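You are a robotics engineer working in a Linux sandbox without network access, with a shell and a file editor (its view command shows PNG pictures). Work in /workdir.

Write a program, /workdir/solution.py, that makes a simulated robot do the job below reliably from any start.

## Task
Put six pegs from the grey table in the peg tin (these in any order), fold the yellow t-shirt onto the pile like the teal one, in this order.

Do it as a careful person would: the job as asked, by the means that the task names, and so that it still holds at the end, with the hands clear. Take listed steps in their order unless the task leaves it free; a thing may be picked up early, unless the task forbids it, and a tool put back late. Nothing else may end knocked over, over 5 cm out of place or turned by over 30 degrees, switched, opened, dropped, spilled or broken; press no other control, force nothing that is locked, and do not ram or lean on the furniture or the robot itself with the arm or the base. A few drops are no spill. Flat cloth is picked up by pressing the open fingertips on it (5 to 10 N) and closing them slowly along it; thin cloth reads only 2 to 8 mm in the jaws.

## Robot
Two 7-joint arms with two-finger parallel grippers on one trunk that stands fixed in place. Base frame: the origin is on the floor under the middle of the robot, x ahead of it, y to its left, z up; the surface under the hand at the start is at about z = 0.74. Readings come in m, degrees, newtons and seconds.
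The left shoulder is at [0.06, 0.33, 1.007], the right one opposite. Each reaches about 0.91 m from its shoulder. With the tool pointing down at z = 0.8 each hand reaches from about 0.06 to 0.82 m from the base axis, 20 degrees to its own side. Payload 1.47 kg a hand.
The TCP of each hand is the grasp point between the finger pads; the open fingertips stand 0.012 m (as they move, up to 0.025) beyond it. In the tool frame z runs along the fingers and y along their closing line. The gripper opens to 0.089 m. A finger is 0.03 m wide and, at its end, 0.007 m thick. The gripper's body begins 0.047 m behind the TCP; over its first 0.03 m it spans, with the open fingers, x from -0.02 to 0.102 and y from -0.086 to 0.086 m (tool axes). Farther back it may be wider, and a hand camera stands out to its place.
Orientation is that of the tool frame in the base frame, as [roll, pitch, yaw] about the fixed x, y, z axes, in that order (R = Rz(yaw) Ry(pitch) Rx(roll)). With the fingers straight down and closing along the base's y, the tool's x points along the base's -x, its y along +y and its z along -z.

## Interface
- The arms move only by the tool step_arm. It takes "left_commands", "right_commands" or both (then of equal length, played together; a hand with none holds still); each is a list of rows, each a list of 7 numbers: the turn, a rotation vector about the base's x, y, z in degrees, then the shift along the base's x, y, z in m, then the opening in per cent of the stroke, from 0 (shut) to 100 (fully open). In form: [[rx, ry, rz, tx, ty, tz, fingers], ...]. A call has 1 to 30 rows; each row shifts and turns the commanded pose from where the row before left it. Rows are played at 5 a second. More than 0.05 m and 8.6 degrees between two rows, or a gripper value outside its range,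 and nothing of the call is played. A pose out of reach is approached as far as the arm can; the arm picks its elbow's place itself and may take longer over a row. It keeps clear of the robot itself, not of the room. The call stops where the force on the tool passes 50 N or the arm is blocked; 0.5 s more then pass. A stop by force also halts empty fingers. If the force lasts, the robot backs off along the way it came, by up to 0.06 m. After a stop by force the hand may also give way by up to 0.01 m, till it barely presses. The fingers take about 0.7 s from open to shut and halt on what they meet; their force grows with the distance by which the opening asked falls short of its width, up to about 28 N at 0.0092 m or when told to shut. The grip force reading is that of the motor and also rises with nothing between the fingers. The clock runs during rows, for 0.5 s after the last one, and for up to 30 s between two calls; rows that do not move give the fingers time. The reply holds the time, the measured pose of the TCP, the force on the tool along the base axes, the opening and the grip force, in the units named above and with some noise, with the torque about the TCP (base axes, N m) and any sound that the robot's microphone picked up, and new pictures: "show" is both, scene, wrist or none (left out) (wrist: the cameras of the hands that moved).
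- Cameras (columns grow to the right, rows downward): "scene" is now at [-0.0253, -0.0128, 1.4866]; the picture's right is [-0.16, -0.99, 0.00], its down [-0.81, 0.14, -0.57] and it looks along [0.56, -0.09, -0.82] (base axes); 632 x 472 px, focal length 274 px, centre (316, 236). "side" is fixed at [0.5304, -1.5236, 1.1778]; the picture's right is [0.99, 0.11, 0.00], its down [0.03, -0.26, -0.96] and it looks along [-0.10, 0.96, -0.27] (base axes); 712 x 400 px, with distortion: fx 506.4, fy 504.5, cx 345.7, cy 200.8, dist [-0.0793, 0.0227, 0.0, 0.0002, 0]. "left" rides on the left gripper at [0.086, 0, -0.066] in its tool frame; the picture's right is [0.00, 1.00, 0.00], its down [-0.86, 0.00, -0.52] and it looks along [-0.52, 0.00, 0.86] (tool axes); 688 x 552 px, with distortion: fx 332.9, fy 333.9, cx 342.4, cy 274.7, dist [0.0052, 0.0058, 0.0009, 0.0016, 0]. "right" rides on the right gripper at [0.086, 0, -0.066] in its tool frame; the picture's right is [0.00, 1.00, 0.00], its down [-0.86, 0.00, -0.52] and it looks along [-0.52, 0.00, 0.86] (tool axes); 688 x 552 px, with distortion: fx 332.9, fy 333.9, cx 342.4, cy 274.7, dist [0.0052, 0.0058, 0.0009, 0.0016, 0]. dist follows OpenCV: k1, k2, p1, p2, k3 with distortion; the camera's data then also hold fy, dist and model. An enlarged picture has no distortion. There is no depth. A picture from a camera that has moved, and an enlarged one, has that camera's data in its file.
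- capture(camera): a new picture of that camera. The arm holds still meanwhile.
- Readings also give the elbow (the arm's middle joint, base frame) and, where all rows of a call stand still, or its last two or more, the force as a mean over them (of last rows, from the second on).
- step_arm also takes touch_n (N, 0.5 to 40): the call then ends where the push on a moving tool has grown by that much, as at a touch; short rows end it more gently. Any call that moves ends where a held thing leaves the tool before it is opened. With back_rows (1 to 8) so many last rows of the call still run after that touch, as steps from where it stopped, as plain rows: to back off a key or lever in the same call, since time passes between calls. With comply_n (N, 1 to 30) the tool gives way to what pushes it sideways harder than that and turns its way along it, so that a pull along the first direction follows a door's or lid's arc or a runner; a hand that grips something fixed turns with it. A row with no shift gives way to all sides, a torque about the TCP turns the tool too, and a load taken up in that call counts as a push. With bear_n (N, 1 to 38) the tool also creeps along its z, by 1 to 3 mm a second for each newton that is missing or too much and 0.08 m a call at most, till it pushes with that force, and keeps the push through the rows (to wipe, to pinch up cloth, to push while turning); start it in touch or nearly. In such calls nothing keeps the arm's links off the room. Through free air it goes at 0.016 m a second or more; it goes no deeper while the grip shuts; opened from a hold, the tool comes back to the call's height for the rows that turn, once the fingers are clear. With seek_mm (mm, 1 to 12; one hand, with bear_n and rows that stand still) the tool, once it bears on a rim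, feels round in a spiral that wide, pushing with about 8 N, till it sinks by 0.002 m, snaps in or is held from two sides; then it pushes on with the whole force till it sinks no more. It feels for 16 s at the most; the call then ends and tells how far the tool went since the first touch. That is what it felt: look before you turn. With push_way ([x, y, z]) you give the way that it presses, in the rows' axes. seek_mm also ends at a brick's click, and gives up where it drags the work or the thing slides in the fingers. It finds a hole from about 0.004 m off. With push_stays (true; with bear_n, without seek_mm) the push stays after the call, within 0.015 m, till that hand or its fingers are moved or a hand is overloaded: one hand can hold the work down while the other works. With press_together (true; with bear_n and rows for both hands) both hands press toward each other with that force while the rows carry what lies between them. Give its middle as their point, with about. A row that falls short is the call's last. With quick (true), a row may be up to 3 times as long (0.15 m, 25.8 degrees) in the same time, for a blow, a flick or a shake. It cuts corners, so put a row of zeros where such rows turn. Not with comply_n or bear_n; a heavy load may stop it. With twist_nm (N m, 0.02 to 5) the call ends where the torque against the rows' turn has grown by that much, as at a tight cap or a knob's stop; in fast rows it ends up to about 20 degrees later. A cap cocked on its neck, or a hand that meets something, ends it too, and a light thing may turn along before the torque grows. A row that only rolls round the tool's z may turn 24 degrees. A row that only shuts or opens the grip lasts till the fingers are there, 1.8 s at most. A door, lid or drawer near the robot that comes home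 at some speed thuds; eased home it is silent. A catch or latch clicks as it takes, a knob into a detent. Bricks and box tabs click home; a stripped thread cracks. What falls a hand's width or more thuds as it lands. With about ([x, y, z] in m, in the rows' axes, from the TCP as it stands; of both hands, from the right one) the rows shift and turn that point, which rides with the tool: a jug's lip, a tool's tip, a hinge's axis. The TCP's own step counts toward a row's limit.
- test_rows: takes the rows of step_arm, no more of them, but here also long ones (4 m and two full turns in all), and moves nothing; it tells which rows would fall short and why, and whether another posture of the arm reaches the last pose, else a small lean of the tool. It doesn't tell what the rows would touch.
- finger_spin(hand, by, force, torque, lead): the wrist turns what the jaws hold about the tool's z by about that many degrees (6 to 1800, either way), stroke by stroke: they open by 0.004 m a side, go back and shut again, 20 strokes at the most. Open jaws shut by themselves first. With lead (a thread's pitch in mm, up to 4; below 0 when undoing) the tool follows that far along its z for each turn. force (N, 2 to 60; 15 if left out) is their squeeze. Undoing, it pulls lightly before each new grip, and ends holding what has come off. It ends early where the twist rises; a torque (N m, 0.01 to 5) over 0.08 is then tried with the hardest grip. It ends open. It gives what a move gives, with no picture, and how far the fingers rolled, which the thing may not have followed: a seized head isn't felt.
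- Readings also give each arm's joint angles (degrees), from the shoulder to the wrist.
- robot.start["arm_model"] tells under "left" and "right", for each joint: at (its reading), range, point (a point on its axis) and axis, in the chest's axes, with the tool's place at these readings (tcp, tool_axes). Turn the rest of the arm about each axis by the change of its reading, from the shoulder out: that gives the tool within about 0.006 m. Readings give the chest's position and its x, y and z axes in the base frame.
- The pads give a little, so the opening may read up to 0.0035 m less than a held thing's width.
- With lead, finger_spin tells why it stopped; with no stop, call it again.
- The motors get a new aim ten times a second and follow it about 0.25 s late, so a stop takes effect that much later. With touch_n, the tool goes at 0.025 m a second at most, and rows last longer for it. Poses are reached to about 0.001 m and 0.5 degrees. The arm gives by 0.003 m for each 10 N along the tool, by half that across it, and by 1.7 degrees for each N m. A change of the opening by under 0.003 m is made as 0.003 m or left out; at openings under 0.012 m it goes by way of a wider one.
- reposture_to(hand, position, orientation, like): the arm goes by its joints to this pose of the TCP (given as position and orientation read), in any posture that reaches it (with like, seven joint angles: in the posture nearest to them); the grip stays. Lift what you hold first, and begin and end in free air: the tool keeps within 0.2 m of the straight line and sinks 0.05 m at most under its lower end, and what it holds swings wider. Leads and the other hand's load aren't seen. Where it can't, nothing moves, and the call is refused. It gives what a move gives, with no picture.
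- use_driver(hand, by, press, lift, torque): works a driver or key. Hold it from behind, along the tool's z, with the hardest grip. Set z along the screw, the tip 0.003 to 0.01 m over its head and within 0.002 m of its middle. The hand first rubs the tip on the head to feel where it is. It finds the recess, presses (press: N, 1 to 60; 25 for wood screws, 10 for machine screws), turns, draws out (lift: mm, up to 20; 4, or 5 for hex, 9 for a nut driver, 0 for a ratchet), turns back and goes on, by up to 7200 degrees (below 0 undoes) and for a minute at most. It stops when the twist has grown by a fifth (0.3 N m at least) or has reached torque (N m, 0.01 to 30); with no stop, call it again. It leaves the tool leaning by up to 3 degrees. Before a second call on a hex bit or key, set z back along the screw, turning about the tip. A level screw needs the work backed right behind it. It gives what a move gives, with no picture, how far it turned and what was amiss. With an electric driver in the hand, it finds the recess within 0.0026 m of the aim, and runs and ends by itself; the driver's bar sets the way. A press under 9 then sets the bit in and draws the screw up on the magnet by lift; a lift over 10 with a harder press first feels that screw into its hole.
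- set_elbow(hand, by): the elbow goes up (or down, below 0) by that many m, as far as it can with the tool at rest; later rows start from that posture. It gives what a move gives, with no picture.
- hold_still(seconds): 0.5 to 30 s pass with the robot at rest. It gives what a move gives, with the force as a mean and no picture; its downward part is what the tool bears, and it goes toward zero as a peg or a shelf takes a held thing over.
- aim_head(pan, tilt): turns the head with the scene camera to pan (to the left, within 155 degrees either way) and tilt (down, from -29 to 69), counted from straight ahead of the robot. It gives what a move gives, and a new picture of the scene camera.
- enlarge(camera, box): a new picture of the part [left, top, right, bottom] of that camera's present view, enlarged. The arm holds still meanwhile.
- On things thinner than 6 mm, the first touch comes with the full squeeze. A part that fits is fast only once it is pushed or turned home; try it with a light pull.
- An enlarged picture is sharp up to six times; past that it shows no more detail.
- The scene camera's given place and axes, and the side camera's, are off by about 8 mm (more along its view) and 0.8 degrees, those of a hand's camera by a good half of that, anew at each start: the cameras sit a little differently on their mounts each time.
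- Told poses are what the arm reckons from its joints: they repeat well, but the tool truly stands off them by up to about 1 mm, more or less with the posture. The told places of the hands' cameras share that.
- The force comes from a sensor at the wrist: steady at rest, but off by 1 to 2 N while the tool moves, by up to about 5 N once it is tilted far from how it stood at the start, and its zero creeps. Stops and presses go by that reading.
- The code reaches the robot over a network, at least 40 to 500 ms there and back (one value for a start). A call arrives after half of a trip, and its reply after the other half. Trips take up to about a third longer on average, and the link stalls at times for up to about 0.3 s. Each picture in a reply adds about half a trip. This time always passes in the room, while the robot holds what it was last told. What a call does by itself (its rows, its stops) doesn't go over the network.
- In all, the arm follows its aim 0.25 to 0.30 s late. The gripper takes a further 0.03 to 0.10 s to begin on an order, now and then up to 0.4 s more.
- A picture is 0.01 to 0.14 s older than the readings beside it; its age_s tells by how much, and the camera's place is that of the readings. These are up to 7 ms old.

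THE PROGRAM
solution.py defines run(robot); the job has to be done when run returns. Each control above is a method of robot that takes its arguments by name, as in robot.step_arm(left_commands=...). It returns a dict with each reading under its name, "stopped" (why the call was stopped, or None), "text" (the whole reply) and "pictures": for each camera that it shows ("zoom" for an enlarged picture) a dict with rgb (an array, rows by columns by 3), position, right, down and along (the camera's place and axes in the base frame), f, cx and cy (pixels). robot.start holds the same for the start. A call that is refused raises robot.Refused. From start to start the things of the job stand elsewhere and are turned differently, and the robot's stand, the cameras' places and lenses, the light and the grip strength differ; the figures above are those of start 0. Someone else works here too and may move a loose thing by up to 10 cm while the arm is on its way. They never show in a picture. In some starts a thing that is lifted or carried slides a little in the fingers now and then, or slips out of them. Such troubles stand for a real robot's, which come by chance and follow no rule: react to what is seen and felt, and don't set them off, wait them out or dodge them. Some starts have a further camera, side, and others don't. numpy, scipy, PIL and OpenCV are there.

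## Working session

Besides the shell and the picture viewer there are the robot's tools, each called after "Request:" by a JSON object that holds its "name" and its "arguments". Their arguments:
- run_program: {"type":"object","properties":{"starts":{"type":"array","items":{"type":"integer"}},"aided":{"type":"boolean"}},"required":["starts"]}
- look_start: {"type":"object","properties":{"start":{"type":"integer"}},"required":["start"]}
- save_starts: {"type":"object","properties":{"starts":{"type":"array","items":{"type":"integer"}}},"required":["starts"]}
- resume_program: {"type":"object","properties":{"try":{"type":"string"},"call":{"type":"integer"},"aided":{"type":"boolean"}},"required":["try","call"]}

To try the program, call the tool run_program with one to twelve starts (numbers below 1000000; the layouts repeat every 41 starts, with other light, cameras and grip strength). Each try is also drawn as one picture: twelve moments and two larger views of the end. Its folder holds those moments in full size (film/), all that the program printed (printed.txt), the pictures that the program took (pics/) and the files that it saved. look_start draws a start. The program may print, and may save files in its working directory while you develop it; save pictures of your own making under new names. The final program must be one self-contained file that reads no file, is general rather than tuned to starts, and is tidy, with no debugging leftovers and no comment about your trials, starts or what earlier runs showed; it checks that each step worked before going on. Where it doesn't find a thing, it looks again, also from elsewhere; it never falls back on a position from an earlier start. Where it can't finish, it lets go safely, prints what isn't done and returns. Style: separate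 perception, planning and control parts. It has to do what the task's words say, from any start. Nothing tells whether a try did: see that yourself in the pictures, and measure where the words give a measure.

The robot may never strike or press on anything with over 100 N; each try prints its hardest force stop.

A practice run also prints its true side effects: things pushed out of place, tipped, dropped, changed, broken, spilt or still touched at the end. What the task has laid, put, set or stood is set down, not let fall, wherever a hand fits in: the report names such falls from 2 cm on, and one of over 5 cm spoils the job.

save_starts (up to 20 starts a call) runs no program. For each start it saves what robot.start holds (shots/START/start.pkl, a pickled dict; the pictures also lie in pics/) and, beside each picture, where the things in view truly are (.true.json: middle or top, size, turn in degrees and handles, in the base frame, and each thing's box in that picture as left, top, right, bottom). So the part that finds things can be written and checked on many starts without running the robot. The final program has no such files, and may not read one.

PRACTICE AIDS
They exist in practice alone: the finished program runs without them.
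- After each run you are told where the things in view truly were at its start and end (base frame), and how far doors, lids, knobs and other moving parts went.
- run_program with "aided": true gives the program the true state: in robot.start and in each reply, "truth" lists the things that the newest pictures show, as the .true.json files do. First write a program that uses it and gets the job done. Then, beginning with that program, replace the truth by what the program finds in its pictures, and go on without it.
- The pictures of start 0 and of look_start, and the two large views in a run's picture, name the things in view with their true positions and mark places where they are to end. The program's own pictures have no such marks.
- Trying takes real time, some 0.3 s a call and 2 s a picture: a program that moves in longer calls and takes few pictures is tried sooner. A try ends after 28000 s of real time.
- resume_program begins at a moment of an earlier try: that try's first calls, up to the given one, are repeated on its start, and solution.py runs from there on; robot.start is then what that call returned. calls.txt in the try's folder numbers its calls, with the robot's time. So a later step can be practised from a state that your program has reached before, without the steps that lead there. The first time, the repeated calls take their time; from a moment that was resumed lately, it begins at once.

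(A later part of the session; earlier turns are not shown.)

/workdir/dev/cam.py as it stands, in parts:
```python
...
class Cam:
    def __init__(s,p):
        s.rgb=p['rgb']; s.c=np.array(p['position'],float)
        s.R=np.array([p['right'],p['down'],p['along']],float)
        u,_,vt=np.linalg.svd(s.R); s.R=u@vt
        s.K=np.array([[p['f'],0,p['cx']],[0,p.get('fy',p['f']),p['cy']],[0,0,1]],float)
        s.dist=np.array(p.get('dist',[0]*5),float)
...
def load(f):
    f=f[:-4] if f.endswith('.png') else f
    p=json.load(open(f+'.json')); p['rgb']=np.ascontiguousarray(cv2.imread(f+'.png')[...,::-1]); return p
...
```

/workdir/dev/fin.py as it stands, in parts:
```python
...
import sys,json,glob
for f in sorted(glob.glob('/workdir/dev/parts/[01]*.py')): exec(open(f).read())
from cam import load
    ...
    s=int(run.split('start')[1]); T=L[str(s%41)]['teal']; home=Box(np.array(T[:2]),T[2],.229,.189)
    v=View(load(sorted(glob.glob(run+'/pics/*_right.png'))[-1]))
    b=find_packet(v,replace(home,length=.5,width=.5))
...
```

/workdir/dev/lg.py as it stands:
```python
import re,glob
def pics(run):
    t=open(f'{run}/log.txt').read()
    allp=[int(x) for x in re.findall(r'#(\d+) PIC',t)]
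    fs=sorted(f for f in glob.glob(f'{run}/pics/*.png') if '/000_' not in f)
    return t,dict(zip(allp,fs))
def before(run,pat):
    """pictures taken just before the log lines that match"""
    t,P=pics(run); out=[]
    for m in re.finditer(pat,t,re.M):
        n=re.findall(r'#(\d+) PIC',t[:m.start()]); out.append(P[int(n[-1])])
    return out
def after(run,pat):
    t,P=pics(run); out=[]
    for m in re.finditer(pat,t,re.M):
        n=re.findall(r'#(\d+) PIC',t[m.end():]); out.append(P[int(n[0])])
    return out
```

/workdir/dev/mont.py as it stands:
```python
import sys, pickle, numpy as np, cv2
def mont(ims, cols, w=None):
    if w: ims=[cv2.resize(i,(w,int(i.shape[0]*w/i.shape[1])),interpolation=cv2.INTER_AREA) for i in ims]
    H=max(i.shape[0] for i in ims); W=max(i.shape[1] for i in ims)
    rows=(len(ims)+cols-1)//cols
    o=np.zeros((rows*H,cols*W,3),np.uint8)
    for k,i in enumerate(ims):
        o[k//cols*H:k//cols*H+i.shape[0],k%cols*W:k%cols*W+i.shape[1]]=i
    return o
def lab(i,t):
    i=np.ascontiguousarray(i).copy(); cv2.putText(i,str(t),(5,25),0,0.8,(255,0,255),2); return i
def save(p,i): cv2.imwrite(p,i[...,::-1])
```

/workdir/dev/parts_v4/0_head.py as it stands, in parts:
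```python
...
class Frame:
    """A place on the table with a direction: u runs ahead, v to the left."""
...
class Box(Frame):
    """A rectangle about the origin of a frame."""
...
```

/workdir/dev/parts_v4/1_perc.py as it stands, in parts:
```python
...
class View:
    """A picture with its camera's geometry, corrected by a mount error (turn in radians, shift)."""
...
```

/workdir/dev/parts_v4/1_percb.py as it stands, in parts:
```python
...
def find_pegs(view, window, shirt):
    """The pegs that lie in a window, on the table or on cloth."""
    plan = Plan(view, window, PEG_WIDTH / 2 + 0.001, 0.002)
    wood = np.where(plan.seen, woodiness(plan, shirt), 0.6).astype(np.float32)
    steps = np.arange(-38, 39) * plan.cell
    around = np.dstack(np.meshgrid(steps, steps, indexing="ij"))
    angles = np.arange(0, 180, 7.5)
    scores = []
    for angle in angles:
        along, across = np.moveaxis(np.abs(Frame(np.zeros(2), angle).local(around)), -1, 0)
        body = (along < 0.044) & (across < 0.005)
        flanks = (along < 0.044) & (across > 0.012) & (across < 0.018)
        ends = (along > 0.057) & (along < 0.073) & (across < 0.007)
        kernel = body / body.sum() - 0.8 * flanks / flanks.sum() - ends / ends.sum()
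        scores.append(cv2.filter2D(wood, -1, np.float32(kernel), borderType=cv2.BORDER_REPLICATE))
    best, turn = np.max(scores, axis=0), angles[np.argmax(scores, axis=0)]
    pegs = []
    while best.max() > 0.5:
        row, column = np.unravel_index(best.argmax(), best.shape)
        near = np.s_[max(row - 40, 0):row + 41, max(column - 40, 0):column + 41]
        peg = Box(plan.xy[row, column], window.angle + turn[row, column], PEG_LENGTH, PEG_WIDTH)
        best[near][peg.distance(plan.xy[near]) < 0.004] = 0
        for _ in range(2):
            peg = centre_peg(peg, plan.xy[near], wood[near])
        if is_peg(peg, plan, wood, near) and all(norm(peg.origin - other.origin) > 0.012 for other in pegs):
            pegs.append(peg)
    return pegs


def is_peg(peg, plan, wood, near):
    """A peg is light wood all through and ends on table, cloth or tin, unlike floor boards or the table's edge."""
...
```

View /workdir/dev/m0.png

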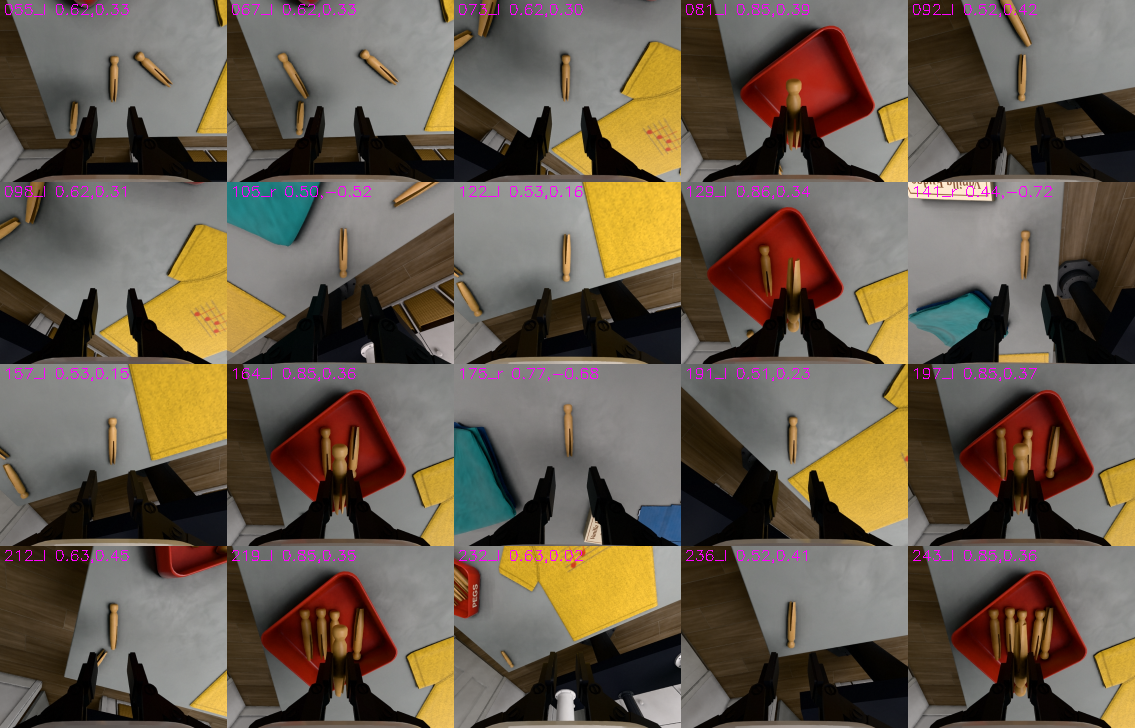

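```bash
cd /workdir/dev; export OMP_NUM_THREADS=1; cat pe.py | head -50; python3 - <<'E'
import glob,json
src=''.join(open(f).read() for f in sorted(glob.glob('/workdir/dev/parts/[01]*.py')))
src=src.replace("while best.max() > 0.5:","while best.max() > 0.3:\n        sc=best.max()").replace("        if is_peg(peg, plan, wood, near) and all","        print('   cand',round(float(sc),2),peg.origin.round(3),round(peg.angle),is_peg(peg, plan, wood, near))\n        if is_peg(peg, plan, wood, near) and all")
exec(src)
from cam import load
sh=Frame(np.array([0.394,-0.055]),0)
for n in ('067_left','092_left','212_left'):
    print(n); find_pegs(View(load(f'/workdir/runs/032_start314137/pics/{n}.png')),Box(np.array([0.48,0.42]),0,.3,.3),sh)
for f in sorted(glob.glob('/workdir/runs/032_start314137/pics/20[67]_zoom.png'))[:1]:
    print(f[-14:]); find_pegs(View(load(f)),Box(np.array([0.48,0.42]),0,.3,.3),sh)
E
ls ../runs/032_start314137/pics | grep -E '^20' | tr '\n' ' '
```

```text
"""pe.py [aug]: recall and false finds of find_pegs over the pictures of earlier runs"""
import sys,re,glob,json
from multiprocessing import Pool
for f in sorted(glob.glob('/workdir/dev/parts/[012]*.py')): exec(open(f).read())
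from cam import load
from lg import pics
L=json.load(open('/workdir/dev/layouts.json')); num=r'(-?[\d.]+)'; AUG=sys.argv[1] if sys.argv[1:] else ''
def aug(p):
    x=np.float32(p['rgb'])
    if AUG=='dark': x=x*np.array([.5,.54,.56])-7
    if AUG=='bright': x=x*1.25+12
    if AUG=='warm': x=x*np.array([1.1,1,.87])
    p['rgb']=np.uint8(np.clip(x,0,255)); return p
def one(run):
    t,P=pics(run); T=L[str(int(run.split('start')[1])%41)]; tp=np.array(T['pegs']); q=re.findall(rf'^find_tin.*-> B\({num},{num} a{num}',t,re.M); tin=Box(np.array(q[-1][:2],float),float(q[-1][2]),.2,.2) if q else None; sh=T['shirt'][0]-.232
    ms=list(re.finditer(rf'^find_pegs \[B\({num},{num} a{num} {num}x{num}\)\] -> (.*)',t,re.M)); first=t.find('\nloose_pegs'); got=np.zeros(6,bool); out=[]; n=0
    for m in ms:
        g=list(map(float,m.groups()[:5])); w=Box(np.array(g[:2]),*g[2:]); f=P[int(re.findall(r'#(\d+) PIC',t[:m.start()])[-1])]
        zoom='zoom' in f; q=re.search(rf'^find_shirt.*-> F\({num},{num} a{num}',t,re.M); fr=Frame(np.array(q.groups()[:2],float),float(q[3])) if zoom else Frame(np.array([sh,T['shirt'][1]]),0); pegs=find_pegs(View(aug(load(f))),w,fr)
        for p in pegs:
            e=np.linalg.norm(tp[:,:2]-p.origin,axis=1)+(np.abs(wrap(tp[:,2]-p.angle,180))>15)
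            if e.min()<.06: got[e.argmin()]|=m.start()<first
            elif tin.distance(p.origin)>0 and p.origin[0]>sh-.04 and (zoom or norm(p.origin-w.origin)>.03): out.append(('FP',f[14:],p.origin.round(2).tolist(),round(p.angle)))
        if w.length==.4:
            n+=1
            if not any(norm(p.origin-w.origin)<.05 for p in pegs): out.append(('NOCLOSE',f[14:],w.origin.tolist()))
    if first>0: out+=[('MISS',run[14:],tp[i].tolist()) for i in np.flatnonzero(~got)]
    return out,n,first>0
if __name__=='__main__':
    with Pool(2) as p: R=p.map(one,sorted([r for r in glob.glob('/workdir/runs/0[1-9][0-9]_start*') if 'loose_pegs' in open(r+'/log.txt').read()]),1)
    A=[x for r in R for x in r[0]]
    print(AUG,'runs',sum(r[2] for r in R),'close',sum(r[1] for r in R),{k:sum(x[0]==k for x in A) for k in ('MISS','NOCLOSE','FP')})
    from mont import *
    ims=[]
    for x in [x for x in A if x[0]=='FP'][:24]:
        im=Plan(View(aug(load('/workdir/runs/'+x[1]))),Box(np.array(x[2]),0,.2,.2),.008,.00125).rgb[::-1,::-1].copy(); cv2.putText(im,x[1].split('start')[1][:-4].replace('/pics/',' '),(2,12),0,.4,(255,0,255),1); ims.append(im)
    if ims and len(sys.argv)<3: save('m0.png',mont(ims,8))
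    if len(sys.argv)<3:
        for x in [x for x in A if x[0]=='MISS']: print(*x)
067_left
   cand 1.0 [0.554 0.419] -162 True
   cand 0.83 [0.45  0.431] 166 False
   cand 0.75 [0.44  0.392] 162 False
   cand 0.72 [0.434 0.282] -167 False
   cand 0.6 [0.585 0.28 ] -139 False
   cand 0.54 [0.378 0.343] 91 False
   cand 0.48 [0.36  0.306] -167 False
   cand 0.44 [0.389 0.455] 152 False
   cand 0.42 [0.44  0.282] -162 False
   cand 0.42 [0.367 0.49 ] 106 False
   cand 0.41 [0.359 0.385] 150 False
   cand 0.37 [0.529 0.41 ] -154 False
   cand 0.36 [0.485 0.421] 162 True
   cand 0.34 [0.389 0.429] -167 False
   cand 0.34 [0.391 0.508] 161 False
   cand 0.34 [0.364 0.331] 62 False
   cand 0.34 [0.377 0.31 ] 69 False
   cand 0.32 [0.585 0.28 ] -139 False
   cand 0.31 [0.566 0.424] -165 True
   cand 0.31 [0.383 0.523] 135 False
092_left
   cand 0.81 [0.446 0.434] 166 False
   cand 0.55 [0.551 0.424] -160 False
   cand 0.48 [0.354 0.357] 64 False
   cand 0.4 [0.368 0.292] 91 False
   cand 0.35 [0.477 0.425] 163 True
   cand 0.32 [0.37  0.409] 85 False
212_left
   cand 1.0 [0.554 0.421] -161 True
   cand 0.71 [0.501 0.419] 168 True
   cand 0.6 [0.377 0.359] 89 False
   cand 0.54 [0.358 0.397] -170 False
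   cand 0.49 [0.371 0.345] 76 False
   cand 0.48 [0.369 0.367] 76 False
   cand 0.46 [0.362 0.311] -150 False
   cand 0.41 [0.36  0.379] 128 False
   cand 0.4 [0.472 0.348] -148 False
   cand 0.38 [0.366 0.505] 112 False
   cand 0.36 [0.483 0.424] 169 False
   cand 0.35 [0.358 0.314] 176 False
   cand 0.32 [0.544 0.418] -160 True
   cand 0.32 [0.346 0.417] 54 False
   cand 0.32 [0.565 0.425] -163 True
   cand 0.31 [0.356 0.501] 122 False
   cand 0.31 [0.38  0.531] 114 False
   cand 0.31 [0.481 0.424] 167 False
   cand 0.31 [0.334 0.307] 90 False
s/206_zoom.png
   cand 1.0 [0.566 0.431] -161 True
   cand 0.96 [0.454 0.442] 166 True
   cand 0.43 [0.49  0.432] 161 True
   cand 0.38 [0.504 0.517] -172 False
   cand 0.38 [0.531 0.535] 78 False
   cand 0.35 [0.579 0.435] -159 False
   cand 0.33 [0.549 0.426] -159 True
   cand 0.33 [0.517 0.536] 55 False
   cand 0.33 [0.578 0.436] -163 False
205_scene.json 205_scene.png 206_zoom.json 206_zoom.png 207_zoom.json 207_zoom.png 208_zoom.json 208_zoom.png 
```

```bash
cd /workdir/dev; export OMP_NUM_THREADS=1; python3 - <<'E'
import glob,cv2,numpy as np,json
from mont import *
ims=[]
for s in (412051,415021,759178):
    run=f'/workdir/runs/032_start{s}'
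    fs=sorted(f for f in glob.glob(run+'/pics/*.png') if '/000_' not in f)
    heads=[i for i,f in enumerate(fs) if f.endswith('scene.png')]
    own=[]
    for f in fs[heads[1]:heads[-1]]:
        if f.endswith(('left.png','right.png')):
            im=cv2.resize(cv2.imread(f)[:,:,::-1],None,fx=.2,fy=.2,interpolation=cv2.INTER_AREA).copy()
            cv2.putText(im,f'{s} '+f.split('/')[-1][:5],(2,11),0,0.38,(255,0,255),1); own.append(im)
    ims+=own+[np.zeros_like(own[0])]*(-len(own)%8)
save('m0.png',mont(ims,8))
E
```

```text
(no output)
```

View /workdir/dev/m0.png

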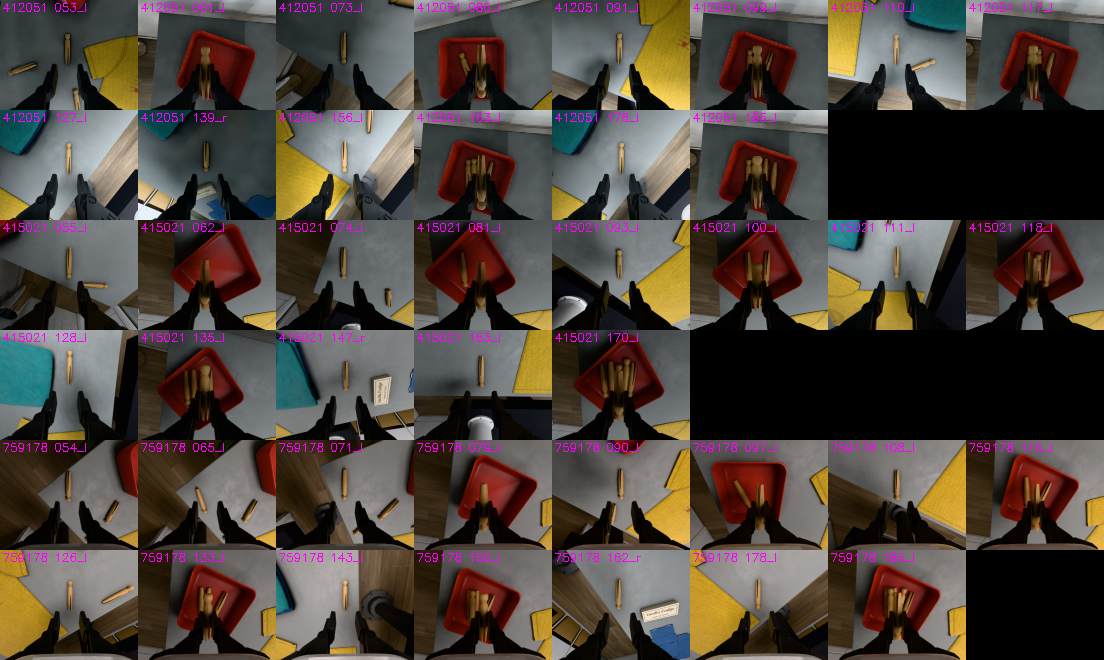

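```bash
cd /workdir/dev; export OMP_NUM_THREADS=1; R=../runs/032_start412051; sed -n '112,140p' $R/calls.txt | awk '{printf "%s:%s:%s ", $1,$2,$4}'; echo; ls $R/pics | grep png | sed -n '18,50p' | tr '\n' ' '; python3 - <<'E'
import glob,json
src=''.join(open(f).read() for f in sorted(glob.glob('/workdir/dev/parts/[012]*.py')))
src=src.replace("while best.max() > 0.5:","while best.max() > 0.4:\n        sc=best.max()").replace("        if is_peg(peg, plan, wood, near) and all","        print('   cand',round(float(sc),2),peg.origin.round(3),round(peg.angle),is_peg(peg, plan, wood, near))\n        if is_peg(peg, plan, wood, near) and all")
exec(src)
from cam import load
sh=Frame(np.array([0.344,0.045]),0)
ims=[]
for n in ('127_left','178_left'):
    p=load(f'/workdir/runs/032_start412051/pics/{n}.png'); print(n,p['position']); find_pegs(View(p),Box(np.array([0.423,-0.339]),0,.2,.2),sh); ims.append(p['rgb'][::2,::2,::-1])
cv2.imwrite('m0.png',np.hstack(ims))
E
```

```text
112:204.5:capture 113:206.6:step_arm 114:208.4:step_arm 115:210.2:step_arm 116:215.1:step_arm 117:216.5:step_arm 118:218.7:step_arm 119:220.3:step_arm 120:222.2:step_arm 121:223.6:step_arm 122:228.2:reposture_to 123:231.8:reposture_to 124:233.2:step_arm 125:234.6:hold_still 126:235.0:capture 127:237.0:step_arm 128:238.8:step_arm 129:240.6:step_arm 130:245.9:step_arm 131:247.3:hold_still 132:247.7:capture 133:249.3:step_arm 134:251.8:step_arm 135:253.4:step_arm 136:255.0:step_arm 137:256.4:step_arm 138:259.7:reposture_to 139:261.1:aim_head 140:261.7:enlarge 
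046_zoom.png 047_zoom.png 048_zoom.png 053_left.png 061_left.png 073_left.png 080_left.png 091_left.png 099_left.png 110_left.png 117_left.png 127_left.png 139_right.png 156_left.png 163_left.png 171_scene.png 172_zoom.png 173_zoom.png 174_zoom.png 178_left.png 185_left.png 193_scene.png 194_zoom.png 195_zoom.png 196_zoom.png 200_left.png 221_left.png 241_left.png 247_right.png 258_right.png 279_right.png 291_right.png 302_right.png 127_left [0.4267, -0.3415, 0.9673]
   cand 0.99 [ 0.425 -0.339] 124 True
178_left [0.4403, -0.3565, 0.9651]
   cand 0.99 [ 0.426 -0.34 ] 124 True
```

View /workdir/dev/m0.png

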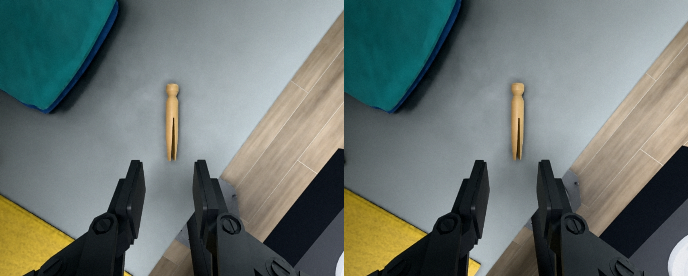

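```bash
cd /workdir; ls -d runs/032_*; for f in runs/032_*/solution.py; do cmp solution.py $f && echo same; done; python3 -m py_compile solution.py && echo compiles; wc -l solution.py; grep -nE "open\(|truth|pickle|imwrite|np\.save|np\.load|TODO|debug" solution.py | head -20; grep -n "print(" solution.py | head -20
```

```text
runs/032_start114994
runs/032_start232118
runs/032_start277684
runs/032_start279627
runs/032_start314137
runs/032_start412051
runs/032_start4126
runs/032_start415021
runs/032_start679995
runs/032_start700091
runs/032_start759178
runs/032_start9164
same
same
same
same
same
same
same
same
same
same
same
same
compiles
1415 solution.py
338:def footprint(view, window, colour, levels, least_area, cell=0.002):
353:    points = footprint(view, window, is_red, (0.01, TIN_HEIGHT), 0.01)
360:    points = footprint(view, window, is_teal, (PILE_HEIGHT - 0.014, PILE_HEIGHT - 0.006), 0.025, 0.001)
387:    return footprint(view, window, is_yellow, (level,), 0.02, cell)
422:    points = footprint(view, window, is_yellow, (PILE_HEIGHT + 0.012, PILE_HEIGHT + 0.02), 0.02, 0.001)
1411:        print(f"Not done: {', '.join(to_do)}; {trouble}.")
1415:        print(f"The hands are not clear: {trouble}.")
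```

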